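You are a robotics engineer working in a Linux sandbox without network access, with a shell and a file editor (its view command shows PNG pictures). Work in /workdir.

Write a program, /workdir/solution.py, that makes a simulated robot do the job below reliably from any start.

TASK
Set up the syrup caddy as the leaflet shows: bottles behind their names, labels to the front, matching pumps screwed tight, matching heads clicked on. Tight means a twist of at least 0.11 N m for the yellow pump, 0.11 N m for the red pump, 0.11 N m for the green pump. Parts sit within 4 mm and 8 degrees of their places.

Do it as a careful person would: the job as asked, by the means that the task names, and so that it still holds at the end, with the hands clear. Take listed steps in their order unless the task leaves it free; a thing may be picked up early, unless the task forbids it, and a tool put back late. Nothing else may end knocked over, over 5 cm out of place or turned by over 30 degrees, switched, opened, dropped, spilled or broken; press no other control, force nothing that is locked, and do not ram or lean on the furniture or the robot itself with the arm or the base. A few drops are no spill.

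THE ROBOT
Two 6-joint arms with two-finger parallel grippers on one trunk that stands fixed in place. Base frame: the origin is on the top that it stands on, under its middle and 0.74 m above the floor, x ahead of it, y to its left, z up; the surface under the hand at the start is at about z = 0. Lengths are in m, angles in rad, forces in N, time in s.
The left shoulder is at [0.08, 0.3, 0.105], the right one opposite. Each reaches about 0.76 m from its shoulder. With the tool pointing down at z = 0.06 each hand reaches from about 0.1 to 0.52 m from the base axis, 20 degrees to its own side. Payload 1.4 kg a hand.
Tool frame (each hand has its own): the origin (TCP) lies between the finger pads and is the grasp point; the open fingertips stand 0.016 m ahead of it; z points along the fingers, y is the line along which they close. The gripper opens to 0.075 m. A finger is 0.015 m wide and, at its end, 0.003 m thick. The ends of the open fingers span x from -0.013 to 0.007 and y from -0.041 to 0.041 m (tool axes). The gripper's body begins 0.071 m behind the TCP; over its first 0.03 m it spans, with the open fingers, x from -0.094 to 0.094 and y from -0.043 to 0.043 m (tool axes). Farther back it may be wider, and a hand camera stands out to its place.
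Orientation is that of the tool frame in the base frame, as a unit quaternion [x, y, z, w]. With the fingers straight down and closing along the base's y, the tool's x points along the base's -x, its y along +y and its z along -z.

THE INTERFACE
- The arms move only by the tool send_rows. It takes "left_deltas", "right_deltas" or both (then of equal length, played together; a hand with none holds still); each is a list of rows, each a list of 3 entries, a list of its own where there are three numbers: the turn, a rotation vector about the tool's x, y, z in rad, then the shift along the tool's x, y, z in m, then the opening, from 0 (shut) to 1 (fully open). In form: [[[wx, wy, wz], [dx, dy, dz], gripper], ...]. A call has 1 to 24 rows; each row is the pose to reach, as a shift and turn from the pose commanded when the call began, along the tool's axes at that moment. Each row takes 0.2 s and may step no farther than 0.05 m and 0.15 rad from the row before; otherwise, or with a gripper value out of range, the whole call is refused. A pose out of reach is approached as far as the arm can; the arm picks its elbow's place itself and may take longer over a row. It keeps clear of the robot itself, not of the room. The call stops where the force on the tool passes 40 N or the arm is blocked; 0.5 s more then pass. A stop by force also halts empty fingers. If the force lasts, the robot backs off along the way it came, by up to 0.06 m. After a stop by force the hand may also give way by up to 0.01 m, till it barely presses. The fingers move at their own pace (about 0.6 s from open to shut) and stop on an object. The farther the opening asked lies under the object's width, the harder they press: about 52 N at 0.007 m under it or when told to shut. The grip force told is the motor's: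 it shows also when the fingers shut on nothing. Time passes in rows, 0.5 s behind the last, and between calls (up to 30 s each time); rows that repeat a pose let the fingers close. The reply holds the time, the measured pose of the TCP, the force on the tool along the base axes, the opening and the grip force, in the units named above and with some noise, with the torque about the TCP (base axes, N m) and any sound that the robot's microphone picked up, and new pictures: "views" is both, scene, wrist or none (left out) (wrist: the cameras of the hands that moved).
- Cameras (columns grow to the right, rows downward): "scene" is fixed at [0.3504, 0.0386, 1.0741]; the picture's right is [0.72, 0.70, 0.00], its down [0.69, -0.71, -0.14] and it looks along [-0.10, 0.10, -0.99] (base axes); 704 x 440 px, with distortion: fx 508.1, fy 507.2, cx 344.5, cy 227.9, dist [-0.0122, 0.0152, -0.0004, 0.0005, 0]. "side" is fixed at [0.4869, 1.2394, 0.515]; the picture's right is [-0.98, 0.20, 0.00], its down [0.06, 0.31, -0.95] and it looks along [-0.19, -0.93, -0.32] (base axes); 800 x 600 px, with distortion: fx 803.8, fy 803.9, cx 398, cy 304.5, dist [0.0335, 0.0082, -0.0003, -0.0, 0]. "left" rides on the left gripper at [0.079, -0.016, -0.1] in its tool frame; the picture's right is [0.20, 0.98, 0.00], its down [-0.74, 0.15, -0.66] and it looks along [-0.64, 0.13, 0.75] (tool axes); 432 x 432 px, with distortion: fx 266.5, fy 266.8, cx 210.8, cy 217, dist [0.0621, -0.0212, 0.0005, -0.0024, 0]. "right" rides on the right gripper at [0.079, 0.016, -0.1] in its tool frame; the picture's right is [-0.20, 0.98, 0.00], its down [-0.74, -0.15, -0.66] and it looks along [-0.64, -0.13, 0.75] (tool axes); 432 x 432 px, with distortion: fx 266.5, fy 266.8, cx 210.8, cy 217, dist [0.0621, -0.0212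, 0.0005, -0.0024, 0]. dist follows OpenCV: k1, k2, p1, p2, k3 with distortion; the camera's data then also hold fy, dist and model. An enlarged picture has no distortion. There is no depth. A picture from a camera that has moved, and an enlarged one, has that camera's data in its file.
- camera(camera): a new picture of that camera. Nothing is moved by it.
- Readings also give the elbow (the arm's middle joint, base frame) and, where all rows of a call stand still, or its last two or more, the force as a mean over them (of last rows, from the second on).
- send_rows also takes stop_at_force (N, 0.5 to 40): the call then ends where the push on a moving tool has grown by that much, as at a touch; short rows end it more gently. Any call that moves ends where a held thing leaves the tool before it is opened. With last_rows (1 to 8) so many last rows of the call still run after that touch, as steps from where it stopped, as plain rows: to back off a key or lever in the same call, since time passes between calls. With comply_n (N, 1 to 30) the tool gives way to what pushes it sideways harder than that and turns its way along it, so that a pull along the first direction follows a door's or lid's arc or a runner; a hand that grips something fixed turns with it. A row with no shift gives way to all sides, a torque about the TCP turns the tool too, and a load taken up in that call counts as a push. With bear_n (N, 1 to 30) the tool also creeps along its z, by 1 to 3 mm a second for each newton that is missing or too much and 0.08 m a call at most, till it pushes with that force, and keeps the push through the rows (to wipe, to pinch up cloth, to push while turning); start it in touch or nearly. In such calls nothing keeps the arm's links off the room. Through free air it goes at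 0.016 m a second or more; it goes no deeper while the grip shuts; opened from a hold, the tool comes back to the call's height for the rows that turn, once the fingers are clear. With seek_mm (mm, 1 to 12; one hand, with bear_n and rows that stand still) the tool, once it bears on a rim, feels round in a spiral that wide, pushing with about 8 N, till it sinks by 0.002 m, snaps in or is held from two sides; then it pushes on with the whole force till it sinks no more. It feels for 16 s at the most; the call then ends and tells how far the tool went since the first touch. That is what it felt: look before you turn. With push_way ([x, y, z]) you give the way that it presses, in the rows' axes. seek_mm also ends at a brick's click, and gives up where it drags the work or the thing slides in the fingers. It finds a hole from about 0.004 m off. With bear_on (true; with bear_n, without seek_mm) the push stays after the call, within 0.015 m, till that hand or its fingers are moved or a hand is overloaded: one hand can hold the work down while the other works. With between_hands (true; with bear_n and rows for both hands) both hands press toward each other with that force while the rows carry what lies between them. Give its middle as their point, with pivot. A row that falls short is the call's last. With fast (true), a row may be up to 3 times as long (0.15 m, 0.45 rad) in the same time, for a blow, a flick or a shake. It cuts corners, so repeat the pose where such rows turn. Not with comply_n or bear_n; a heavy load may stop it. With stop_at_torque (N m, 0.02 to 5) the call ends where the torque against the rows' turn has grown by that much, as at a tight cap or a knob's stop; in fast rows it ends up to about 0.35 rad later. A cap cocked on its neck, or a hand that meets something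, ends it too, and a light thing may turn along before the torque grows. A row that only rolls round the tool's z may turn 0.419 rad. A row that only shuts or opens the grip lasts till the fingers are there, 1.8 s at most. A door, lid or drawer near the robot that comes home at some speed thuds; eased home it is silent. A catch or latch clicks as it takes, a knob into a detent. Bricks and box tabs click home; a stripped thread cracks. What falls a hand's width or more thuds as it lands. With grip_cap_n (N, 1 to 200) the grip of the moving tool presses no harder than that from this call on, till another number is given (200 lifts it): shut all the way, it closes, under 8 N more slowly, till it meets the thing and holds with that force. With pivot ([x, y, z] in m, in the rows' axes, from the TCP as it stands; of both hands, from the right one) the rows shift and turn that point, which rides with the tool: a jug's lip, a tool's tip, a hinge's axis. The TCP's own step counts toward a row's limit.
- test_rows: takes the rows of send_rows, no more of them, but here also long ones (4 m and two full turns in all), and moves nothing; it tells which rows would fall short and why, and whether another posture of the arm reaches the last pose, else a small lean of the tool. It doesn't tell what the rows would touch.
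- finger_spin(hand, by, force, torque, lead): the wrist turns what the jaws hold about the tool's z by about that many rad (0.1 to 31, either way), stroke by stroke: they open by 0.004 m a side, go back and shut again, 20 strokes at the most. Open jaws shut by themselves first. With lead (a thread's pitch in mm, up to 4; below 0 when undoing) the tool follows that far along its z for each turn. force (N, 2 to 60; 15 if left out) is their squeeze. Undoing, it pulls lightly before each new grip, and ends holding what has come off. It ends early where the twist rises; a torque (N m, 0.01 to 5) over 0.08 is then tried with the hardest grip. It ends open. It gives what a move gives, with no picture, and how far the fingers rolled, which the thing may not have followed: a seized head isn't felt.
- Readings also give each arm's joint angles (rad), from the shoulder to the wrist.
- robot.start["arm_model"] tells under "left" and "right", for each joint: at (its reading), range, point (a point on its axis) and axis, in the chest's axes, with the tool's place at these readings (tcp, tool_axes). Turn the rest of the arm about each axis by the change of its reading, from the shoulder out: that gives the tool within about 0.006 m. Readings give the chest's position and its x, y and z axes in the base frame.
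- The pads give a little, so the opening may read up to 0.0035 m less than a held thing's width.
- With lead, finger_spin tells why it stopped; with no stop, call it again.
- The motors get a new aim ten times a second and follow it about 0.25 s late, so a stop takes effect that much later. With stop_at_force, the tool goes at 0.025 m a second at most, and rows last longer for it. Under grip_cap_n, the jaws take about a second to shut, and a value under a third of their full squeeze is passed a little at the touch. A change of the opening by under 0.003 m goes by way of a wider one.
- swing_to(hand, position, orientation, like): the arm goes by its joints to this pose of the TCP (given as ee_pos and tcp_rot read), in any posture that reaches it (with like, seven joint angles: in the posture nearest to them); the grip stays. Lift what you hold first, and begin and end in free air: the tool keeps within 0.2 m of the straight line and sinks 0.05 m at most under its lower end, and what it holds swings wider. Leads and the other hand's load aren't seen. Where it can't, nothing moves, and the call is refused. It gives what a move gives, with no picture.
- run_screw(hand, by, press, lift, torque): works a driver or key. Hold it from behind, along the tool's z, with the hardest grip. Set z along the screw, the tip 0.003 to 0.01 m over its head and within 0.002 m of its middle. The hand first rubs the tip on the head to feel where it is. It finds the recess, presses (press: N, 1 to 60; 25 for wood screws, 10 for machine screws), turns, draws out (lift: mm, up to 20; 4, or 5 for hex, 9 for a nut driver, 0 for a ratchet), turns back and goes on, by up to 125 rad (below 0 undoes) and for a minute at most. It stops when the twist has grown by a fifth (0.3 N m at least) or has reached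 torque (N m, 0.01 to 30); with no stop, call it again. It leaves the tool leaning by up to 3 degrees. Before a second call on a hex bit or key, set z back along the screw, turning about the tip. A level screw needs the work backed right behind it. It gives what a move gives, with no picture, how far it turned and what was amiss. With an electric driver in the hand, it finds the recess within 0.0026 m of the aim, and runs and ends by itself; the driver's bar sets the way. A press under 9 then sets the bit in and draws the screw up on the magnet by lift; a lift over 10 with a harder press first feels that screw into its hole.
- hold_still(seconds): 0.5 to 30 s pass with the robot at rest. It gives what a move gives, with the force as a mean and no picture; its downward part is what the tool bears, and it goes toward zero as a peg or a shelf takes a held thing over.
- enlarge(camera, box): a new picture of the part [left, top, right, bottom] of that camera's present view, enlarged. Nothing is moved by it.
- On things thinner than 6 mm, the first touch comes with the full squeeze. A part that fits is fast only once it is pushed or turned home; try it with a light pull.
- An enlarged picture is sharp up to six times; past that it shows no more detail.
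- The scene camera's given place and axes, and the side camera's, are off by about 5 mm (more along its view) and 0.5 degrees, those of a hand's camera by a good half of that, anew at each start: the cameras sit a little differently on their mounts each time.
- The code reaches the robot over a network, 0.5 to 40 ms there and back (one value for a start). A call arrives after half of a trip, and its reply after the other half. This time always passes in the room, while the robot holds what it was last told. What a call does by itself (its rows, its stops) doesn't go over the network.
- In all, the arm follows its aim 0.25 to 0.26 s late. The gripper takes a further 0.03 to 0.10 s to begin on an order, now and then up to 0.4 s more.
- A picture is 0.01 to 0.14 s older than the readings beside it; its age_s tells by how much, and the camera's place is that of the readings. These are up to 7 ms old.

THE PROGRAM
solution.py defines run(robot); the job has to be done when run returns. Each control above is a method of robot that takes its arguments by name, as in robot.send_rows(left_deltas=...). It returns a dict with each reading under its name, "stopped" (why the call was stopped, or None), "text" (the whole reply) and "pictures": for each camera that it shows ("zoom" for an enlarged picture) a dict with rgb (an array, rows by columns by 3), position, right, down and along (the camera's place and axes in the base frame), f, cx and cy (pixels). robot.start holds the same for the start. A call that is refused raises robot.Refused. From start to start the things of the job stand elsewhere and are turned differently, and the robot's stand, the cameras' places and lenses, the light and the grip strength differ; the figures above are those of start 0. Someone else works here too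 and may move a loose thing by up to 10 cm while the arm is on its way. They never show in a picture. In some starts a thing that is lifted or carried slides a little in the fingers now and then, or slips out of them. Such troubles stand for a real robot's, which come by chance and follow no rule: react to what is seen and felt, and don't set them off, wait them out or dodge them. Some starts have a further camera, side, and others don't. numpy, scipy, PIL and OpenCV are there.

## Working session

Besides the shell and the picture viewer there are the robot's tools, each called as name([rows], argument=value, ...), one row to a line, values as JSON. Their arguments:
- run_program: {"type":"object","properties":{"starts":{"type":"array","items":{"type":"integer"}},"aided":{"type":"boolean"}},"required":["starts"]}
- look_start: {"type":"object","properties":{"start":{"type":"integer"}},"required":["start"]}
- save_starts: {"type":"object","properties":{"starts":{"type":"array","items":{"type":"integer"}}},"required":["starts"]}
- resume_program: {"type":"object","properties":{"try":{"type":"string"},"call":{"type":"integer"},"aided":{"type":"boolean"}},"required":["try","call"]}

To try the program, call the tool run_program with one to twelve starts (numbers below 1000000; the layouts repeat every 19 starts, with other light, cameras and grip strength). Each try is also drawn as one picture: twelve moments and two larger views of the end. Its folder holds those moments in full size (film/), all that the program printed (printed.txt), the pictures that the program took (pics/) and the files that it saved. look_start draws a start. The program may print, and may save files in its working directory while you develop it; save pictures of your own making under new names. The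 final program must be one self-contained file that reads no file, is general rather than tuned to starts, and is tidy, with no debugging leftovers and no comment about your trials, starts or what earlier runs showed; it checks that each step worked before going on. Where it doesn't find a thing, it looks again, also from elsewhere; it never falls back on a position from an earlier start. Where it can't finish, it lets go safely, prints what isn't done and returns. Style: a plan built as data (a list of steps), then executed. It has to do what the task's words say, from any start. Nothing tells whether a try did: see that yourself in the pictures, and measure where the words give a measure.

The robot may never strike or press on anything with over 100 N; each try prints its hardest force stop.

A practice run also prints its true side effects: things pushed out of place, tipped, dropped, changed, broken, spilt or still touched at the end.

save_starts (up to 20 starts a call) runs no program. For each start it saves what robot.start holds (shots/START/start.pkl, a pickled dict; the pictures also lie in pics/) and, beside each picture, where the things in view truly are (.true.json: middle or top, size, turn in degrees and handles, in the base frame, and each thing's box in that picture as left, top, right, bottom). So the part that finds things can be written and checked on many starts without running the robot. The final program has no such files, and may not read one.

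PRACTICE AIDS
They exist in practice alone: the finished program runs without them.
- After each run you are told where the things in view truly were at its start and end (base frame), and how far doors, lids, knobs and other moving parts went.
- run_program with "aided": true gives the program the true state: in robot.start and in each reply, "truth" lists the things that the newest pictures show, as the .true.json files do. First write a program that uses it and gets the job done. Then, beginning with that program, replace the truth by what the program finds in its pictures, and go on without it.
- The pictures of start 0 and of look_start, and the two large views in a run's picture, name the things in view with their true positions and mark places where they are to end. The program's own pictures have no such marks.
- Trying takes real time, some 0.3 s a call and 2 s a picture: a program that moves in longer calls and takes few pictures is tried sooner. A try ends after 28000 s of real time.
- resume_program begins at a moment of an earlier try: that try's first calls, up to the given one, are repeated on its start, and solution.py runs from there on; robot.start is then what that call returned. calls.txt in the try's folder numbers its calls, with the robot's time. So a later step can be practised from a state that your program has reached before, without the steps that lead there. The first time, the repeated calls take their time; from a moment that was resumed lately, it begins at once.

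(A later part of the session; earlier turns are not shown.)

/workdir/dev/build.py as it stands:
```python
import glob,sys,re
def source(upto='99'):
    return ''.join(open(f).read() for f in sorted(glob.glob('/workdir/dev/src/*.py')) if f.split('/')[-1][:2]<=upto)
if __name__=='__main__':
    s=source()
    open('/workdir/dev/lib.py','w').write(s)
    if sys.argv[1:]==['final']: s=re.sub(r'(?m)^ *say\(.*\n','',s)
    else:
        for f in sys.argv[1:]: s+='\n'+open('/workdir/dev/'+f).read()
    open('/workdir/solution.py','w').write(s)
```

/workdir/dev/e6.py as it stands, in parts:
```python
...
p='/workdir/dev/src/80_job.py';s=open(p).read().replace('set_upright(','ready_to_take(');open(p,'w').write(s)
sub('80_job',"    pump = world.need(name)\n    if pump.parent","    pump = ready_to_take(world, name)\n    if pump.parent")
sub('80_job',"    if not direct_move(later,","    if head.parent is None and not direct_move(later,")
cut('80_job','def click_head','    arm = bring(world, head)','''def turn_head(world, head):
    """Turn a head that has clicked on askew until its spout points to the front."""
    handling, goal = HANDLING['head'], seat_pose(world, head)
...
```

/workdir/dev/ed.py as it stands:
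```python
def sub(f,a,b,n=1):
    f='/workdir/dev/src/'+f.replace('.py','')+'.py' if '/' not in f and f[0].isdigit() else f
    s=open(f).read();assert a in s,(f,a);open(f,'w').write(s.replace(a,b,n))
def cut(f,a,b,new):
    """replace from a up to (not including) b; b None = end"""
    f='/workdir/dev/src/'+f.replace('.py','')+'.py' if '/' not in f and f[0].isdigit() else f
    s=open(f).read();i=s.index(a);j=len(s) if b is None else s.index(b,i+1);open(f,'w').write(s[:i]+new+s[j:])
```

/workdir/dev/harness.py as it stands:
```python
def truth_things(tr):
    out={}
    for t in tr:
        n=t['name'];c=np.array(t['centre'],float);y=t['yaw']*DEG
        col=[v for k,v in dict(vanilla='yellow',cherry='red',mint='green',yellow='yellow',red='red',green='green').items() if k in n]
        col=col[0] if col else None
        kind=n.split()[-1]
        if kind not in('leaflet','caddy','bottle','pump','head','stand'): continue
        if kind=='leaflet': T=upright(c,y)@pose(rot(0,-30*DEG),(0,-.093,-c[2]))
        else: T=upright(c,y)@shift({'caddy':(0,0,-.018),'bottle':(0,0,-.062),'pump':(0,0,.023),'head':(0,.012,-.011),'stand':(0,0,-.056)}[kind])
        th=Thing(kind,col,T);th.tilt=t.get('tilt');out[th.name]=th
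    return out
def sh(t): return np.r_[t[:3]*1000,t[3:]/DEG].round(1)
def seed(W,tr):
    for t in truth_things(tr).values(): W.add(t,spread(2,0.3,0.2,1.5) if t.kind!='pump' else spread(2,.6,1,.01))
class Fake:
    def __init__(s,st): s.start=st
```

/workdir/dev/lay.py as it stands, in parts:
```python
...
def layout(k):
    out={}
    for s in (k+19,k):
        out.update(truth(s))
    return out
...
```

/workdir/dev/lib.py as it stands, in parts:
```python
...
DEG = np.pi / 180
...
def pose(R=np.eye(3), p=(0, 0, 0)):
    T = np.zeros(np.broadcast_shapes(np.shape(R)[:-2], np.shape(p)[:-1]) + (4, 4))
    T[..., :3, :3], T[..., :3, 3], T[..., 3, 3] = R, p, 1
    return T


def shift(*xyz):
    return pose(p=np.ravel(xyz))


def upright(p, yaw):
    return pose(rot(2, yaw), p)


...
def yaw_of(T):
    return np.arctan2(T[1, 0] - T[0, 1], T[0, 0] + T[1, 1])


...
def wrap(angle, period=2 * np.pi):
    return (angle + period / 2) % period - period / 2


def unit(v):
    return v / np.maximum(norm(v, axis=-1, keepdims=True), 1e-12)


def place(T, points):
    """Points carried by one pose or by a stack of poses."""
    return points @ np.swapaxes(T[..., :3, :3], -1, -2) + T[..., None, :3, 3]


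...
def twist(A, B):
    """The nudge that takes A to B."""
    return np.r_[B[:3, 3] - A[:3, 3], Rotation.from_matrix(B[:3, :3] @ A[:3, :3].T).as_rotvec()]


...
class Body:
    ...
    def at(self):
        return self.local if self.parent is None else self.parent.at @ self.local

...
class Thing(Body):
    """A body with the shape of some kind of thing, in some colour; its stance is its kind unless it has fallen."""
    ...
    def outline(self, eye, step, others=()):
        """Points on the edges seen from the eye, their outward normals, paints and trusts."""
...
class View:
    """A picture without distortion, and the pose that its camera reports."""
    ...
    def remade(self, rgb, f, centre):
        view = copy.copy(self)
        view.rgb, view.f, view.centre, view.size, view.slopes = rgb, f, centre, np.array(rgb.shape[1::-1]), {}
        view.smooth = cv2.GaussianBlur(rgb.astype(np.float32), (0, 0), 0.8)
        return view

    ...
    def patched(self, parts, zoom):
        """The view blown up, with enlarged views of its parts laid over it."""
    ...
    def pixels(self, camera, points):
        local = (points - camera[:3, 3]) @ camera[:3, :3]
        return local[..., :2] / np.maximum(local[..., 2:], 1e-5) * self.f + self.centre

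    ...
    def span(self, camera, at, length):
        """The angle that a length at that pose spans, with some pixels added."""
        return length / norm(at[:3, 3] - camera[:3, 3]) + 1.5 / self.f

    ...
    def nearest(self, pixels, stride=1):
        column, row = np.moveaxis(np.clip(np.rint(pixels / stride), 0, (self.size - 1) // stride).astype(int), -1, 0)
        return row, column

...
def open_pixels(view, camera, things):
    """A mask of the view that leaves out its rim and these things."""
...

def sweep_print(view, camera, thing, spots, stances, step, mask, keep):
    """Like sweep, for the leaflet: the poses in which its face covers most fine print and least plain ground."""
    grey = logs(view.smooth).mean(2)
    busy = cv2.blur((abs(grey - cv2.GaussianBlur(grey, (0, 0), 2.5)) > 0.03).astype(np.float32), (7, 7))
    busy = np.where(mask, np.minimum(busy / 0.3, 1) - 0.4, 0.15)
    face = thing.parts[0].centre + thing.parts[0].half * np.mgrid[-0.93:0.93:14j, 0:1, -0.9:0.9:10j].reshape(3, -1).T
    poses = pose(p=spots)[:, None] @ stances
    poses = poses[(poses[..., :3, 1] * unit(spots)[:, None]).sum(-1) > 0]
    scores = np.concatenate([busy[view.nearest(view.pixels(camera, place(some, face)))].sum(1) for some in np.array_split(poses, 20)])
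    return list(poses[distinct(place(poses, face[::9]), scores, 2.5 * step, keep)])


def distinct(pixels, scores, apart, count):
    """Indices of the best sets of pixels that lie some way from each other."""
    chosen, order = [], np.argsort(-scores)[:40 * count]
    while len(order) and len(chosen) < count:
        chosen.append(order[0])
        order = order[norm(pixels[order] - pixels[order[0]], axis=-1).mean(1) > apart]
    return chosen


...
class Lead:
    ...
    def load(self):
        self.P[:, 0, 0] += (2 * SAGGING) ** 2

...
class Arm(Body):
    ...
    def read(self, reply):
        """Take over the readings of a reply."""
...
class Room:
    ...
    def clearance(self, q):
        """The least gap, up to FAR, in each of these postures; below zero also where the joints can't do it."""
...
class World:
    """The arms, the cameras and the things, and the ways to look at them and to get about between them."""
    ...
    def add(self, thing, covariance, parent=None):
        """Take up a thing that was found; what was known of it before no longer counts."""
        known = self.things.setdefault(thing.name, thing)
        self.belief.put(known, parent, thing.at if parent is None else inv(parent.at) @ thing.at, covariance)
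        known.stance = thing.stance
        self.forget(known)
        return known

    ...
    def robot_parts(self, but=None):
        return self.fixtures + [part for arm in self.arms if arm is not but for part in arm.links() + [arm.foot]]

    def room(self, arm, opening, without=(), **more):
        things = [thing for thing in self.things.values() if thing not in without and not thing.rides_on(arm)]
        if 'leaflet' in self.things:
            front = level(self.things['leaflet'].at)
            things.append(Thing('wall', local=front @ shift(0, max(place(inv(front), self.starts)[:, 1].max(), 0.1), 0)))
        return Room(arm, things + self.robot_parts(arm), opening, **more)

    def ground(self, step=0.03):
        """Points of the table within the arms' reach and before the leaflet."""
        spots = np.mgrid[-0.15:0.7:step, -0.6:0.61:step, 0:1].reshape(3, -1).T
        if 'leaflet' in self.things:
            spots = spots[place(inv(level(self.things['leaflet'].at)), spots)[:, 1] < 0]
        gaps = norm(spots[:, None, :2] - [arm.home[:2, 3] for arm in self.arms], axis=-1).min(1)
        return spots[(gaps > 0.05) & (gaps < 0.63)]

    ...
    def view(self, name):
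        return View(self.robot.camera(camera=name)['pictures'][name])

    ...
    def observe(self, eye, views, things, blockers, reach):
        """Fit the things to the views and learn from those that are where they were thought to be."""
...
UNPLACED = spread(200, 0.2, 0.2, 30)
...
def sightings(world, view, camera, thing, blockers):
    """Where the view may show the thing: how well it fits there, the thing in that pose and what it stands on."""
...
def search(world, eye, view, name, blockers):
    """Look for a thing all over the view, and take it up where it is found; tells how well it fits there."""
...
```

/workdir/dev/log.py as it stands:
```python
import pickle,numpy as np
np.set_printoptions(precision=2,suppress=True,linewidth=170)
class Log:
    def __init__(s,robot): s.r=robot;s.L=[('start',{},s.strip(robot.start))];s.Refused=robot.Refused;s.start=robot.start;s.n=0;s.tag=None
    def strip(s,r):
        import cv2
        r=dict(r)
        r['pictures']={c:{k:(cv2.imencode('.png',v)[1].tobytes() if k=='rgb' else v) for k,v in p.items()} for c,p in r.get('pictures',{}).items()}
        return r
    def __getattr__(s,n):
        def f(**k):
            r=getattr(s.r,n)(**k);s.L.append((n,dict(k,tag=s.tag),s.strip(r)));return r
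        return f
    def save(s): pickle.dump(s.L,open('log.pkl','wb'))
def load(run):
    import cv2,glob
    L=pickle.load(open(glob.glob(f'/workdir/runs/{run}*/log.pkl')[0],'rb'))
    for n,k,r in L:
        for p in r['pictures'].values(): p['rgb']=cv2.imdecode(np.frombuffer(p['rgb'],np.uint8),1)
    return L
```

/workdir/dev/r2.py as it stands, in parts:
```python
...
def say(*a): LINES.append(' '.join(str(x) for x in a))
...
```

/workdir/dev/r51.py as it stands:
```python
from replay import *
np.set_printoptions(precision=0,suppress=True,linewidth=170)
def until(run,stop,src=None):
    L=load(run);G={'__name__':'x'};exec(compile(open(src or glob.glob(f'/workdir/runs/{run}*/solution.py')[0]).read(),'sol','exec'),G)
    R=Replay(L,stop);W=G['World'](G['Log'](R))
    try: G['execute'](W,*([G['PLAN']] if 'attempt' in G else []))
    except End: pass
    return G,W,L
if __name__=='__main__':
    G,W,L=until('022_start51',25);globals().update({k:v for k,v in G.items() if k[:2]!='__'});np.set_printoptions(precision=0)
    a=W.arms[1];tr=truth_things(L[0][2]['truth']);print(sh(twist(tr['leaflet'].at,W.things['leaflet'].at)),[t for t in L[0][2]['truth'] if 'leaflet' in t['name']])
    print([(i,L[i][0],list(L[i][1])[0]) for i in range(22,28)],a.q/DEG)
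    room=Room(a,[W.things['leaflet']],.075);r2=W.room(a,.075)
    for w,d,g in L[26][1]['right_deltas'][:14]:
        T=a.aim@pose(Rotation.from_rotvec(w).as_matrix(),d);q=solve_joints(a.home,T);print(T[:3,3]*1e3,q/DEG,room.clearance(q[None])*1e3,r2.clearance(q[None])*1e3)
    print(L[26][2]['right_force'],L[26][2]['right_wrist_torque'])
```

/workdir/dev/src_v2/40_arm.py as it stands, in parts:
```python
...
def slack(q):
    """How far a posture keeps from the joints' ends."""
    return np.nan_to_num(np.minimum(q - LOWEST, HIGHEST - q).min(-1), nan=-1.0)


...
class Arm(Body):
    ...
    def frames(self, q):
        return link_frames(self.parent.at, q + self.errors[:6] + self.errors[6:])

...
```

```bash
cd /workdir/dev; cat lib.py | head; sed -n 1,150p src/30_vision.py | grep -v "^$" | sed -n 1,128p; ls ../runs/*/log.pkl | wc -l
```

```text
import copy
from collections import Counter, namedtuple
from itertools import islice, permutations, product

import cv2
import numpy as np
from numpy.linalg import inv, norm
from scipy.linalg import block_diag
from scipy.spatial import ConvexHull
from scipy.spatial.transform import Rotation
# ---------------------------------------------------------------- fitting outlines to pictures
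# How each paint shows in the logarithms of red, green and blue.
PAINT_AXES = np.array([[0.4, 0.6, -1.0], [1.0, -0.8, -0.2], [-1.0, 1.0, 0.0], [-0.2, -0.2, -0.2], [-1.3, 0.1, 1.5],
                       [0.33, 0.33, 0.33]], np.float32)
WHITE, ANY = PAINTS.index('white'), PAINTS.index('any')
LEAST_POINTS = 12
def logs(rgb):
    return np.log(rgb + np.float32(14))
class View:
    """A picture without distortion, and the pose that its camera reports."""
    def __init__(self, picture):
        self.f, self.centre = picture['f'], np.array([picture['cx'], picture['cy']])
        self.rgb = picture['rgb']
        self.size = np.array(self.rgb.shape[1::-1])
        if picture.get('dist') is not None:
            lens = np.array([[self.f, 0, picture['cx']], [0, self.f, picture['cy']], [0, 0, 1]])
            given = lens.copy()
            given[1, 1] = picture.get('fy', self.f)
            maps = cv2.initUndistortRectifyMap(given, np.array(picture['dist'], float), None, lens,
                                               tuple(self.size), cv2.CV_32FC1)
            self.rgb = cv2.remap(self.rgb, *maps, cv2.INTER_CUBIC, borderMode=cv2.BORDER_REPLICATE)
        self.smooth = cv2.GaussianBlur(self.rgb.astype(np.float32), (0, 0), 0.8)
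        axes = np.array([picture['right'], picture['down'], picture['along']]).T
        self.told = pose(Rotation.from_matrix(axes).as_matrix(), picture['position'])
        self.slopes = {}
    def remade(self, rgb, f, centre):
        view = copy.copy(self)
        view.rgb, view.f, view.centre, view.size, view.slopes = rgb, f, centre, np.array(rgb.shape[1::-1]), {}
        view.smooth = cv2.GaussianBlur(rgb.astype(np.float32), (0, 0), 0.8)
        return view
    def around(self, pixels, border):
        """The part of the view around these pixels."""
        low = np.clip(pixels.min(0) - border, 0, self.size - 8).astype(int)
        high = np.clip(pixels.max(0) + border, low + 8, self.size).astype(int)
        return self.remade(self.rgb[low[1]:high[1], low[0]:high[0]], self.f, self.centre - low)
    def patched(self, parts, zoom):
        """The view blown up, with enlarged views of its parts laid over it."""
        rgb = cv2.resize(self.rgb, None, fx=zoom, fy=zoom, interpolation=cv2.INTER_CUBIC)
        f, centre = self.f * zoom, (self.centre + 0.5) * zoom - 0.5
        for part in parts:
            warp = np.c_[np.eye(2) * f / part.f, centre - part.centre * f / part.f]
            below = cv2.warpAffine(rgb, warp, tuple(part.size), flags=cv2.WARP_INVERSE_MAP, borderMode=cv2.BORDER_REPLICATE)
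            matched = cv2.convertScaleAbs(part.rgb, alpha=below.mean() / part.rgb.mean())
            cv2.warpAffine(matched, warp, rgb.shape[1::-1], rgb, cv2.INTER_LINEAR, cv2.BORDER_TRANSPARENT)
        return self.remade(rgb, f, centre)
    def pixels(self, camera, points):
        local = (points - camera[:3, 3]) @ camera[:3, :3]
        return local[..., :2] / np.maximum(local[..., 2:], 1e-5) * self.f + self.centre
    def inside(self, pixels, border=2):
        return ((pixels >= border) & (pixels < self.size - 1 - border)).all(-1)
    def span(self, camera, at, length):
        """The angle that a length at that pose spans, with some pixels added."""
        return length / norm(at[:3, 3] - camera[:3, 3]) + 1.5 / self.f
    def shows(self, camera, points, others):
        """Whether each point lies in the picture and is hidden by none of the other things."""
        return self.inside(self.pixels(camera, points), 4) & ~hidden(camera[:3, 3], points, others)
    def nearest(self, pixels, stride=1):
        column, row = np.moveaxis(np.clip(np.rint(pixels / stride), 0, (self.size - 1) // stride).astype(int), -1, 0)
        return row, column
    def sample(self, pixels):
        pixels = pixels.astype(np.float32)
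        return cv2.remap(self.smooth, pixels[..., 0], pixels[..., 1], cv2.INTER_LINEAR,
                         borderMode=cv2.BORDER_REPLICATE)
    def edges(self, pixels, normals, paints, reach):
        """Offsets along each normal, and how much each offset looks like a step off that paint."""
        offsets = np.arange(-np.ceil(reach) - 2.5, np.ceil(reach) + 2.6, 0.5)
        line = pixels[:, None] + offsets[:, None] * normals[:, None]
        side = 1.5 * normals[:, None, ::-1] * [1, -1]
        colours = (self.sample(line - side) + self.sample(line) + self.sample(line + side)) / 3
        tone = np.einsum('nsc,nc->ns', logs(colours), PAINT_AXES[paints])
        fitting = np.where(paints[:, None] == ANY, 1, np.clip((tone[:, :-8] - tone[:, 8:]) / 0.15, 0, 1))
        steep = norm(colours[:, 5:-3] - colours[:, 3:-5], axis=-1)
        before, here, after = steep[:, :-2], steep[:, 1:-1], steep[:, 2:]
        peak = (here > before) & (here >= after)
        exact = offsets[5:-5] + 0.25 * (before - after) / np.minimum(before - 2 * here + after, -1e-6)
        return np.where(peak, exact, 0), peak * fitting[:, 1:-1] * here ** 2 / (here ** 2 + 7.0 ** 2), here
    def agreement(self, pixels, normals, paints, blur):
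        """How well the picture shows an edge of that paint and direction at each of these pixels (0 to 1)."""
        stride = max(int(blur / 1.4), 1)
        if blur not in self.slopes:
            tones = cv2.GaussianBlur(logs(self.smooth), (0, 0), blur)[::stride, ::stride] @ PAINT_AXES.T
            slopes = np.stack(np.gradient(tones, axis=(1, 0)), -1) * np.float32(2.5 * np.hypot(blur, 1.2) / stride)
            tinted = norm(slopes[:, :, WHITE], axis=-1) > norm(slopes[:, :, ANY], axis=-1)
            slopes[tinted, ANY], self.slopes[blur] = slopes[tinted, WHITE], slopes
        slope = self.slopes[blur][(*self.nearest(pixels, stride), paints)]
        fall = -(slope * normals).sum(-1)
        fall = np.where(paints == ANY, abs(fall), fall)
        steep = norm(slope, axis=-1) + 1e-6
        return np.clip(fall / steep, 0, 1) ** 4 * steep / (steep + 0.12) * self.inside(pixels)
def image_normals(camera, normals):
    return unit((normals @ camera[:3, :3])[..., :2])
class Fit:
    """The poses of a camera and of things that put the things' outlines on the edges in its views.
    doubt is the joint covariance of the poses given; reach is how far off, in rad, an edge may be at most.
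    With guess, a pose of the first thing, the fit begins there.
    support tells for each thing the share of its edge points that were met; merit rates the whole fit likewise.
    """
    def __init__(self, views, camera, things, doubt, others, reach, guess=None):
        self.camera, self.things = camera, [thing.moved(thing.at) for thing in things]
        first, prior = [camera] + [thing.at for thing in things], inv(doubt)
        self.covariance, self.doubt, self.reach = doubt, doubt, reach
        self.support, self.merit = {thing.name: 0.0 for thing in things}, 0.0
        if guess is not None:
            self.things[0].local = guess
        self.nudges = self.moved_from(first)
        for span in (1.0, 0.5, 0.25, 0.1):
            if not self.gather(views, others, span):
                break
            step = self.solve(prior, self.nudges)
            self.camera = nudge(self.camera, step[:6])
            for i, thing in enumerate(self.things, 1):
                thing.correct(step[6 * i:6 * i + 6])
            self.nudges = self.moved_from(first)
    def moved_from(self, poses):
        return np.concatenate([twist(a, b) for a, b in zip(poses, [self.camera] + [thing.at for thing in self.things])])
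    def gather(self, views, others, span):
        """Edge candidates around every outline point, and how the poses move those points."""
        eye, self.batches = self.camera[:3, 3], []
        sharpest = sorted(views, key=lambda view: -view.f)
        for i, thing in enumerate(self.things, 1):
            gap = max(5 * norm(thing.at[:3, 3] - eye) / sharpest[0].f, 0.0012)
            blockers = [other for other in self.things if other is not thing] + list(others)
            points, normals, paints, trusts, parts = thing.outline(eye, gap, blockers)
118
```

```bash
cd /workdir/dev; cat > b0.py <<'E'
# cache start pictures and first parked scene views
import glob,pickle,os,re,cv2,numpy as np
os.makedirs('/workdir/bench',exist_ok=True)
dec=lambda p:dict(p,rgb=cv2.imdecode(np.frombuffer(p['rgb'],np.uint8),1))
for f in sorted(glob.glob('/workdir/runs/*/log.pkl'))[::-1]:
    k=int(re.search(r'start(\d+)',f).group(1));o=f'/workdir/bench/{k}.pkl'
    if os.path.exists(o) or re.search(r'/03[34]_',f): continue
    L=pickle.load(open(f,'rb'));st=L[0][2]
    if st.get('t',0)>0 or 'scene' not in st['pictures']: continue
    st=dict(st,pictures={c:dec(p) for c,p in st['pictures'].items() if c!='side'});park=None
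    for i in range(2,min(len(L)-1,25)):
        if 'scene' in L[i][2]['pictures'] and L[i+1][0]=='enlarge' and L[i+1][1].get('camera')=='scene':
            j=i+1
            while L[j][0]=='enlarge': j+=1
            last=[r for n,_,r in L[:i] if 'left_ee_pos' in r][-1]
            park=dict(read={a:b for a,b in last.items() if a!='pictures'},scene=dec(L[i][2]['pictures']['scene']),zooms=[dec(L[m][2]['pictures']['zoom']) for m in range(i+1,j)]);break
    pickle.dump(dict(start=st,park=park),open(o,'wb'))
for d in os.listdir('/workdir/shots'):
    o=f'/workdir/bench/{d}.pkl'
    if not os.path.exists(o):
        st=pickle.load(open(f'/workdir/shots/{d}/start.pkl','rb'));st['pictures'].pop('side',None);pickle.dump(dict(start=st,park=None),open(o,'wb'))
E
time python3 b0.py; ls ../bench | wc -l; du -sh ../bench
cat > b1.py <<'E'
import sys,pickle,time,copy,os;os.chdir('/workdir');sys.path.insert(0,'dev');os.environ['OMP_NUM_THREADS']='1'
import lib
from lib import *
from lay import layout
from multiprocessing import Pool
cv2.setNumThreads(1);lib.say=lambda *a:None
exec(open('dev/harness.py').read())
np.set_printoptions(precision=2,suppress=True,linewidth=170)
KS=sorted(int(f[:-4]) for f in os.listdir('bench'))
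def get(k):
    d=pickle.load(open(f'bench/{k}.pkl','rb'));W=World(Fake(d['start']));tr=truth_things(layout(k%19).values());tr['leaflet'].local=tr['leaflet'].local@shift(0,-.009,0)
    return W,d,tr
def one(k):
    W,d,tr=get(k);v=View(d['start']['pictures']['scene']);t0=time.time()
    S=[(m,norm(twist(tr['leaflet'].at,f.at)[:2]),abs(twist(tr['leaflet'].at,f.at)[5]),f.at) for m,f,_ in sightings(W,v,W.scene.at,Thing('leaflet',local=np.eye(4)),W.robot_parts())]
    good=max([m for m,e,a,_ in S if e<.03 and a<.08],default=0);bad=max([(m,e,a) for m,e,a,_ in S if not(e<.03 and a<.08)],default=(0,0,0))
    return k,good,*bad,time.time()-t0
if __name__=='__main__':
    R=np.array(Pool(2).map(one,KS));np.save('dev/b1.npy',R);print(len(R),R[:,-1].mean())
    print(R[(R[:,1]<.6)|(R[:,2]>R[:,1]-.1)])
E
python3 build.py log.py harness.py r2.py; time timeout 575 python3 b1.py
```

```text
74
723M	../bench
74 1.118148059458346
[[ 13.     0.     0.77   0.03   0.01   1.11]
 [131.     0.     0.06   0.74   1.08   1.8 ]
 [139.     0.58   0.63   0.31   1.64   0.96]]Traceback (most recent call last):
  File "/workdir/dev/b0.py", line 14, in <module>
    while L[j][0]=='enlarge': j+=1
          ~^^^
IndexError: list index out of range

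real	0m18.895s
user	0m8.011s
sys	0m4.021s

real	0m46.533s
user	1m19.225s
sys	0m4.234s
```

```bash
cd /workdir/dev; sed -i 's/while L\[j\]\[0\]==/while j<len(L) and L[j][0]==/' b0.py; python3 b0.py; df -h /workdir | tail -1; time timeout 500 python3 b1.py
```

```text
/dev/vda        252G   16G   66G  20% /
198 1.0723618895116478
[[   8.      0.5     0.      0.      0.      0.97]
 [  13.      0.      0.77    0.03    0.01    1.21]
 [  23.      0.56    0.      0.      0.      0.87]
 [  29.      0.59    0.37    0.05    0.01    1.21]
 [  37.      0.55    0.37    0.05    0.01    1.32]
 [ 131.      0.      0.06    0.74    1.08    1.11]
 [ 139.      0.58    0.63    0.31    1.64    0.84]
 [1057.      0.      0.21    0.83    3.08    0.99]
 [1073.      0.55    0.      0.      0.      1.09]]
real	1m50.730s
user	3m29.490s
sys	0m6.239s
```

```bash
cd /workdir/dev; cat > b2.py <<'E'
from b1 import *
ims=[]
for k in map(int,sys.argv[1:]):
    W,d,tr=get(k);v=View(d['start']['pictures']['scene']);im=v.rgb.copy()
    def dr(t,c): cv2.polylines(im,[v.pixels(W.scene.at,place(t.at,np.array([[-.21,0,0],[.21,0,0],[.21,0,.305],[-.21,0,.305]]))).astype(np.int32)],True,c,1)
    S=sorted(sightings(W,v,W.scene.at,Thing('leaflet',local=np.eye(4)),W.robot_parts()),key=lambda e:-e[0])
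    for m,f,_ in S[:2]: dr(f,(255,0,0))
    dr(tr['leaflet'],(0,200,0));print(k,k%19,[(round(m,2),(f.at[:2,3]*1e3).round(),round(yaw_of(f.at)/DEG)) for m,f,_ in S],(tr['leaflet'].at[:2,3]*1e3).round(),yaw_of(tr['leaflet'].at)/DEG)
    ims.append(im)
while len(ims)%2: ims.append(ims[0]*0)
cv2.imwrite('dev/m.png',np.vstack([np.hstack(ims[i:i+2]) for i in range(0,len(ims),2)])[...,::-1])
E
python3 b2.py 131 139 1057 8
```

```text
131 17 [(np.float64(0.06), array([-69., 521.]), -75), (np.float64(0.06), array([-148.,  539.]), 46), (np.float64(0.06), array([-104.,  521.]), -76), (np.float64(0.04), array([-102.,  508.]), -76), (np.float64(0.03), array([-69., 511.]), -73), (np.float64(0.03), array([-141.,  546.]), 51)] [492.  36.] -137.0
139 6 [(np.float64(0.63), array([ 468., -294.]), -45), (np.float64(0.58), array([430.,   2.]), -139), (np.float64(0.58), array([431.,   3.]), -139), (np.float64(0.58), array([431.,   3.]), -139), (np.float64(0.58), array([ 442., -318.]), -45), (np.float64(0.55), array([432.,   9.]), -139)] [429.  11.] -139.0
1057 12 [(np.float64(0.21), array([-18., 573.]), 45), (np.float64(0.21), array([-50., 540.]), 45), (np.float64(0.21), array([-48., 541.]), 45), (np.float64(0.21), array([-24., 567.]), 45), (np.float64(0.2), array([-33., 557.]), 45), (np.float64(0.19), array([-56., 533.]), 45)] [ 426. -125.] -132.0
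8 8 [(np.float64(0.5), array([496.,  -1.]), -130), (np.float64(0.48), array([496.,  -1.]), -131), (np.float64(0.48), array([495.,  -0.]), -130), (np.float64(0.44), array([498.,  -7.]), -129), (np.float64(0.42), array([491.,   4.]), -130), (np.float64(0.42), array([491.,   4.]), -130)] [496.  13.] -131.0
```

View /workdir/dev/m.png

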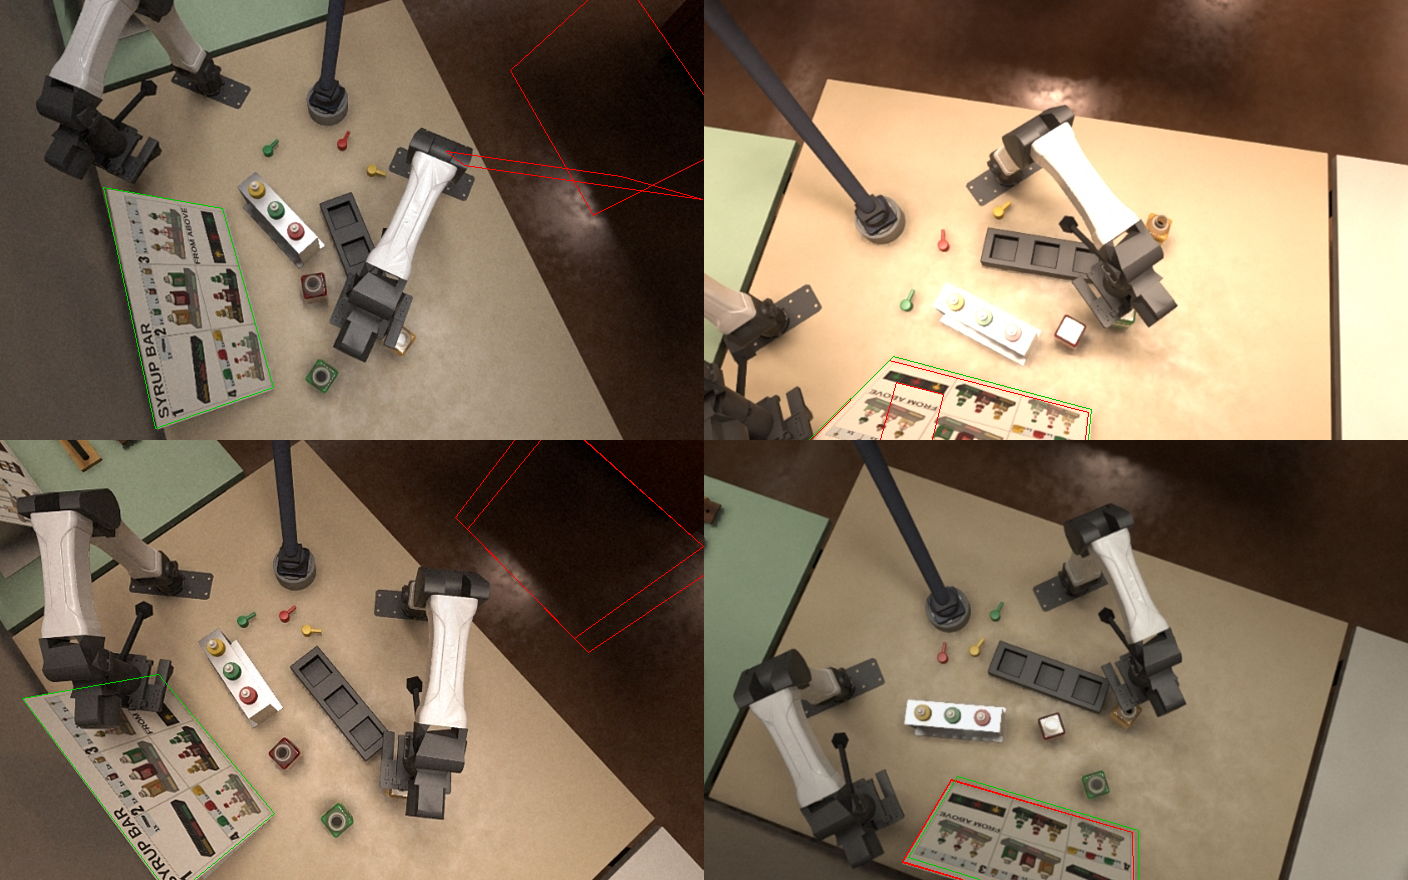

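```bash
cd /workdir/dev; sed -n 132,180p src/40_arm.py; sed -n 194,252p src/40_arm.py; cat > r60.py <<'E'
from r51 import *
G,W,L=until('035_start139',6);globals().update({k:v for k,v in G.items() if k[:2]!='__'});np.set_printoptions(precision=2)
a=W.arms[1];print(a.q,a.at[:3,3],W.room(a,.075).clearance(a.q[None]),slack(a.q),a.q[1:4].sum()/DEG)
for i in range(1,6): print(i,L[i][0],L[i][2].get('right_joint angles'),L[i][2].get('right_ee_pos'),L[i][2].get('right_force'))
T=upright(np.array([.429,.011,0]),-139*DEG);print(place(inv(T),np.array([f[:3,3] for f in a.frames(a.q)])))
E
python3 r60.py 2>&1 | tail -14
```

```text
        *links, tool = self.frames(q)
        axes = np.array([frame[:3, axis] for frame, axis in zip(links, JOINT_AXES)])
        return np.c_[np.cross(axes, [tool[:3, 3] - frame[:3, 3] for frame in links]), axes].T

    def effect(self):
        return np.tile(self.jacobian(self.q), 2)

    def correct(self, error):
        self.errors = self.errors + error
        self.local = link_frames(np.eye(4), self.q + self.errors[:6] + self.errors[6:])[-1]

    def links(self, q=None):
        frames = self.frames(self.q if q is None else q)
        return [Thing(kind, local=frames[k]) for kind, k in (('upper arm', 1), ('forearm', 2), ('wrist', 3), ('hand', 6))]

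    def read(self, reply):
        """Take over the readings of a reply."""
        a = reply[f'{self.hand}_joint angles']
        q = np.array([-self.side * a[0], a[1], a[3], a[4], self.side * (a[5] - np.pi / 2), self.side * a[6]])
        finer = solve_joints(self.home, pose(self.nominal(q)[:3, :3], reply[f'{self.hand}_ee_pos']))
        q = finer if abs(finer - q).max() < 0.02 else q
        if self.q is not None:
            kept = np.exp(-norm(q - self.q) / 0.8)
            self.errors[6:] *= kept
            self.belief.fade(self.belief.rows[self][6:], kept, np.diag((1 - kept ** 2) * JOINT_PLAY ** 2))
        self.q, self.reply = q, reply
        self.correct(0)
        if reply[f'{self.hand}_opening'] != self.gap:
            self.gap = reply[f'{self.hand}_opening']
            self.fingers.parts = fingers(self.gap)

    def rows(self, aims):
        return [[Rotation.from_matrix(step[:3, :3]).as_rotvec().tolist(), step[:3, 3].tolist(),
                 float(np.clip(self.asked / FULL_OPENING, 0, 1))] for step in inv(self.aim) @ aims]

    def send(self, aims, **options):
        """One call with these motor poses as its rows."""
        trail = np.vstack([self.aim[None], aims])
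        self.read(self.robot.send_rows(**{f'{self.hand}_deltas': self.rows(aims)}, **options))
        self.aim = self.nominal(self.q) if self.reply['stopped'] else aims[-1]
        self.heard += ' '.join(line for line in self.reply['text'].split('\n') if line.startswith('heard'))
        if 'out of reach' in self.reply['text']:
            reached = norm(trail[:, :3, 3] - self.nominal(self.q)[:3, 3], axis=1).argmin()
            self.rest(trail[:max(reached, 1)])
            if len(aims) > 1:
                self.refused = np.vstack([self.refused, trail[reached + 1:reached + 2]])
                raise Trouble(f'the {self.hand} arm fell short of a pose')
        return self.reply

    def rest(self, trail):
        """Set the aim anew, where the hand is or else back along its trail, after a call that has left it unknown."""
        here = self.nominal(np.clip(self.q + self.lead.parts[:, 0], LOWEST + 0.01, HIGHEST - 0.01))
        self.lead.way = np.zeros(6)
        for aim in [here, *trail[::-1]]:
            try:
                self.read(self.robot.swing_to(hand=self.hand, position=aim[:3, 3].tolist(),
                                              orientation=Rotation.from_matrix(aim[:3, :3]).as_quat().tolist()))
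            except self.robot.Refused:
                continue
            self.aim = aim
            return

    def grip(self, opening, squeeze=FULL_SQUEEZE):
        self.asked = opening
        self.lead.load()
        self.send(self.aim[None], grip_cap_n=squeeze)

    def pace(self, path, step):
        """Postures along a path, a row's length apart, with a gentle start and end."""
        tools = self.nominal(path)
        turns = Rotation.from_matrix(tools[1:, :3, :3] @ np.swapaxes(tools[:-1, :3, :3], 1, 2)).magnitude()
        lengths = np.maximum(norm(np.diff(tools[:, :3, 3], axis=0), axis=1) / step, turns / min(0.11, 6 * step))
        passed = np.r_[0, np.cumsum(np.maximum(lengths, abs(np.diff(path, axis=0)).max(1) / 0.16) + 1e-9)]
        count = int(passed[-1] + 2) if passed[-1] > 0.5 else 1
        speeds = np.minimum(1, np.minimum(np.arange(count) + 0.7, count - np.arange(count) - 0.3) / 1.2)
        marks = np.cumsum(speeds) / speeds.sum() * passed[-1]
        return np.stack([np.interp(marks, passed, path[:, joint]) for joint in range(6)], -1)

    def follow(self, path, step=0.03, free=True, **options):
        """Move through these postures, leading each joint by its sag and by its friction."""
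        corners = np.vstack([self.q, path])
        if not np.isfinite(corners).all():
            raise Trouble(f'the {self.hand} arm does not reach that far')
        path = np.vstack([corners[:1]] + [np.linspace(a, b, int(abs(b - a).max() / 0.03) + 2)[1:]
                                          for a, b in zip(corners, corners[1:])])
        before, aims, self.heard, self.parked = self.q, [self.aim], '', False
        for q in self.pace(path, step):
            command, before = np.clip(q + self.lead.ahead(q - before), LOWEST + 0.002, HIGHEST - 0.002), q
            aims.extend(between(aims[-1], self.nominal(command), 0.048, 0.145))
        aims = np.array(aims[1:] + aims[-1:] * 4)
        for first in range(0, len(aims), 24):
            if self.send(aims[first:first + 24], **options)['stopped']:
                raise Trouble(f'the {self.hand} arm was stopped: {self.reply["stopped"]}')
        if free:
            self.lead.learn(command - self.q)

    def straining(self, q, force):
        """The posture to ask for so that the tool, held at q, pushes straight down with this force."""
        return q - force * self.jacobian(q)[2] / STIFFNESS

    def settle(self, goal, within=0.0006, body=None):
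        """Creep up on a pose of the tool, or of what it holds."""
        body = body or self
        for _ in range(4):
            miss = twist(body.at, goal)
            if max(norm(miss[:3]), 0.05 * norm(miss[3:])) < within:
                break
            self.follow(self.joints(goal @ inv(body.at) @ self.at)[None])
Could not look the table over: there is no clear way for the hand. 6
[-0.6  -0.19  1.19  1.54  0.17 -0.02] [ 0.28 -0.41  0.33] [-1.] -0.005302071974939482 145.48014113079125
1 camera None None None
2 send_rows [0.014, -0.372, 0.0, 1.943, 1.065, 1.562, 0.01] [0.307, -0.2946, 0.1796] [-0.6, 0.5, -0.4]
3 send_rows [0.009, -0.255, 0.0, 1.531, 1.363, 1.562, 0.007] [0.3075, -0.2961, 0.2576] [-0.2, 0.4, -0.3]
4 send_rows [0.009, -0.255, 0.0, 1.531, 1.363, 1.562, 0.007] [0.3076, -0.2962, 0.2577] [-1.5, -0.3, -2.1]
5 send_rows [-0.595, -0.19, 0.0, 1.19, 1.539, 1.401, 0.023] [0.2767, -0.4117, 0.3265] [0.6, 0.4, 3.9]
[[ 0.48 -0.01  0.1 ]
 [ 0.48  0.01  0.1 ]
 [ 0.49 -0.04  0.36]
 [ 0.45  0.13  0.55]
 [ 0.43  0.17  0.49]
 [ 0.43  0.17  0.49]
 [ 0.39  0.22  0.33]]
```

```bash
cd /workdir/dev; python3 - <<'E'
from ed import *
cut('30_vision','def sweep_print','def distinct','''def sweep_print(view, camera, thing, spots, stances, step, mask, keep):
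    """Like sweep, for the leaflet: the poses in which its face covers most fine print and least plain ground."""
    grey = view.smooth.mean(2)
    detail = abs(grey - cv2.GaussianBlur(grey, (0, 0), 2.5)) / np.maximum(grey, np.median(grey))
    busy = np.minimum(cv2.blur((detail > 0.035).astype(np.float32), (7, 7)) / 0.3, 1)
    busy = np.where(mask, busy - 0.5, 0)
    face = thing.parts[0].centre + thing.parts[0].half * np.mgrid[-0.93:0.93:14j, 0:1, -0.9:0.9:10j].reshape(3, -1).T
    poses = pose(p=spots)[:, None] @ stances
    poses = poses[(poses[..., :3, 1] * unit(spots)[:, None]).sum(-1) > 0]
    scores = np.concatenate([busy[view.nearest(view.pixels(camera, place(some, face)))].mean(1)
                             for some in np.array_split(poses, 20)])
    say('   print', scores.max().round(3))
    best = distinct(place(poses, face[::9]), scores, 2.5 * step, keep)
    return [poses[k] for k in best if scores[k] > max(0.7 * scores.max(), 0.0)]


''')
E
python3 build.py log.py harness.py r2.py; python3 - <<'E'
s=open('b1.py').read()
s=s.replace("lib.say=lambda *a:None","SAID=[];lib.say=lambda *a:SAID.append(a)").replace("return k,good,*bad,time.time()-t0","""p=SAID[-1][1];v2=v;im=v.rgb.copy();m=open_pixels(v,W.scene.at,[tr['leaflet']])==0
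    g=np.median(im[~m],0);im[m]=g;v2=v.remade(im,v.f,v.centre)
    junk=max([m for m,f,_ in sightings(W,v2,W.scene.at,Thing('leaflet',local=np.eye(4)),W.robot_parts())],default=0)
    return k,good,*bad,p,SAID[-1][1],junk,time.time()-t0""").replace("    print(R[(R","    print(np.sort(R[:,5])[:10],np.sort(R[:,6])[-10:],np.sort(R[:,7])[-10:]);print(R[(R")
open('b1.py','w').write(s)
E
time timeout 575 python3 b1.py
```

```text
198 1.8961643859593555
[0.22 0.23 0.24 0.26 0.3  0.31 0.32 0.33 0.33 0.34] [0.26 0.26 0.27 0.28 0.29 0.29 0.3  0.32 0.37 0.4 ] [0.48 0.49 0.5  0.52 0.55 0.57 0.58 0.59 0.65 0.67]
[[   8.      0.51    0.52    0.06    0.02    0.36    0.24    0.33    2.15]
 [  13.      0.      0.77    0.03    0.01    0.41    0.18    0.01    2.05]
 [  29.      0.59    0.4     0.14    2.38    0.43    0.07    0.27    1.87]
 [  37.      0.55    0.      0.      0.      0.42    0.18    0.16    2.06]
 [ 139.      0.58    0.      0.      0.      0.23    0.12    0.23    1.29]
 [1032.      0.58    0.      0.      0.      0.37    0.18    0.49    1.12]
 [1073.      0.55    0.46    0.01    0.08    0.41    0.24    0.32    1.93]]
real	3m12.568s
user	6m1.236s
sys	0m13.992s
```

```bash
cd /workdir/dev; cat > b3.py <<'E'
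from b1 import *
def parked(k):
    W,d,tr=get(k);p=d['park']
    if not p: return W,View(d['start']['pictures']['scene']),tr,0
    for a in W.arms: a.read(p['read'])
    return W,View(p['scene']).patched([View(z) for z in p['zooms']],3),tr,1
def one(k):
    W,v,tr,pk=parked(k);out=[k,pk];t0=time.time()
    for n in ('leaflet','caddy','stand'):
        S=[(m,norm(twist(tr[n].at,f.at)[:2]),abs(wrap(twist(tr[n].at,f.at)[5],np.pi))) for m,f,_ in sightings(W,v,W.scene.at,Thing(n,local=np.eye(4)),W.robot_parts())]
        out+=[max([m for m,e,a in S if e<.04 and a<.12],default=0),max([m for m,e,a in S if not(e<.04 and a<.12)],default=0)]
        t=W.add(tr[n],UNPLACED);W.observe(W.scene,[v],[t],W.robot_parts(),.03)
    return out+[time.time()-t0]
if __name__=='__main__':
    ks=[k for k in KS if os.path.getsize(f'bench/{k}.pkl')>5e6]
    R=np.array(Pool(2).map(one,ks,1));np.save('dev/b3.npy',R);print(len(R),R[:,-1].mean())
    for c in (2,4,6): print(np.sort(R[:,c])[:8],np.sort(R[:,c+1])[-8:])
    print(R[((R[:,2:8:2]<.6)|(R[:,3:8:2]>R[:,2:8:2]-.1)).any(1)])
E
time timeout 578 python3 b3.py
```

```text
85 8.341352025200338
[0.18 0.48 0.52 0.52 0.62 0.63 0.63 0.63] [0.45 0.52 0.55 0.57 0.57 0.58 0.67 0.69]
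[0.   0.   0.   0.   0.74 0.76 0.78 0.78] [0.52 0.52 0.57 0.59 0.61 0.75 0.8  0.8 ]
[0.   0.   0.   0.   0.   0.   0.67 0.71] [0.47 0.47 0.48 0.48 0.5  0.5  0.54 0.87]
[[  1.     1.     0.52   0.     0.79   0.     0.82   0.     7.56]
 [ 43.     1.     0.52   0.     0.9    0.57   0.81   0.41   7.62]
 [ 82.     1.     0.91   0.     0.     0.8    0.     0.87   7.29]
 [101.     1.     0.66   0.57   0.85   0.     0.79   0.33   6.33]
 [117.     1.     0.92   0.     0.     0.52   0.     0.47   6.6 ]
 [122.     1.     0.9    0.     0.9    0.     0.     0.     9.04]
 [127.     1.     0.18   0.21   0.89   0.     0.77   0.     8.74]
 [137.     1.     0.87   0.45   0.     0.59   0.     0.48   6.71]
 [140.     1.     0.76   0.     0.     0.8    0.     0.54   7.29]
 [146.     1.     0.8    0.     0.92   0.     0.     0.     8.11]
 [148.     1.     0.48   0.     0.79   0.     0.82   0.     8.95]]
real	6m3.153s
user	11m42.475s
sys	0m7.488s
```

```bash
cd /workdir/dev; cat > b4.py <<'E'
from b3 import *
def two(k):
    W,v,tr,pk=parked(k);o=[str(k)]
    for n in ('leaflet','caddy','stand'):
        S=sorted(sightings(W,v,W.scene.at,Thing(n,local=np.eye(4)),W.robot_parts()),key=lambda e:-e[0])
        o.append('%s %s true %s'%(n,[(round(float(m),2),*(f.at[:2,3]*1e3).round().astype(int).tolist(),round(yaw_of(f.at)/DEG)) for m,f,_ in S[:2]],(*(tr[n].at[:2,3]*1e3).round().astype(int).tolist(),round(yaw_of(tr[n].at)/DEG))))
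        if S: t=W.add(S[0][1],UNPLACED);W.observe(W.scene,[v],[t],W.robot_parts(),v.span(W.scene.at,t.at,.003))
    im=v.rgb.copy()
    for t in W.things.values():
        P=v.pixels(W.scene.at,t.outline(W.scene.at[:3,3],.004)[0])
        for p in P.astype(int): cv2.circle(im,tuple(p.tolist()),3,(255,0,0),-1)
    return '\n   '.join(o),cv2.resize(im,(704,440),interpolation=cv2.INTER_AREA)
if __name__=='__main__':
    R=Pool(2).map(two,list(map(int,sys.argv[1:])),1);ims=[r[1] for r in R]
    for r in R: print(r[0])
    while len(ims)%2: ims.append(ims[0]*0)
    cv2.imwrite('dev/m.png',np.vstack([np.hstack(ims[i:i+2]) for i in range(0,len(ims),2)])[...,::-1])
E
python3 b4.py 82 117 122 127 137 146
```

```text
82
   leaflet [(0.91, 424, -1, -140), (0.91, 424, -1, -140)] true (429, 11, -139)
   caddy [(0.81, 274, 241, 45), (0.81, 274, 241, 45)] true (279, 251, -135)
   stand [(0.8, 319, 74, 27), (0.8, 318, 74, 27)] true (333, 71, -153)
117
   leaflet [(0.92, 470, 34, -128), (0.66, 476, 43, -128)] true (482, 36, -127)
   caddy [(0.94, 304, 220, 44), (0.94, 304, 220, 45)] true (315, 216, -135)
   stand [(0.69, 293, 12, 36), (0.68, 294, 11, 37)] true (304, 7, -143)
122
   leaflet [(0.9, 498, 16, -130), (0.89, 498, 16, -130)] true (496, 13, -131)
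   caddy [(0.95, 243, 148, 45), (0.95, 243, 148, 45)] true (244, 145, -135)
   stand [(0.84, 251, -76, 61), (0.84, 251, -76, 61)] true (249, -80, -120)
127
   leaflet [(0.21, 338, 41, -135), (0.21, 338, 41, -135)] true (393, -15, -136)
   caddy [(0.89, 314, 210, 45)] true (315, 216, -135)
   stand [(0.86, 266, -20, 52), (0.82, 268, -21, 52)] true (262, -21, -127)
137
   leaflet [(0.87, 537, 48, -137), (0.87, 537, 48, -138)] true (549, 44, -138)
   caddy [(0.92, 299, 226, 45), (0.9, 300, 226, 45)] true (315, 216, -135)
   stand [(0.3, -136, -458, 120), (0.28, -133, -456, 120)] true (320, -6, -157)
146
   leaflet [(0.8, 396, -18, -136), (0.67, 396, -18, -136)] true (393, -15, -136)
   caddy [(0.92, 327, 216, 45), (0.91, 326, 216, 45)] true (315, 216, -135)
   stand [(0.82, 272, -21, 53), (0.8, 274, -20, 53)] true (262, -21, -127)
```

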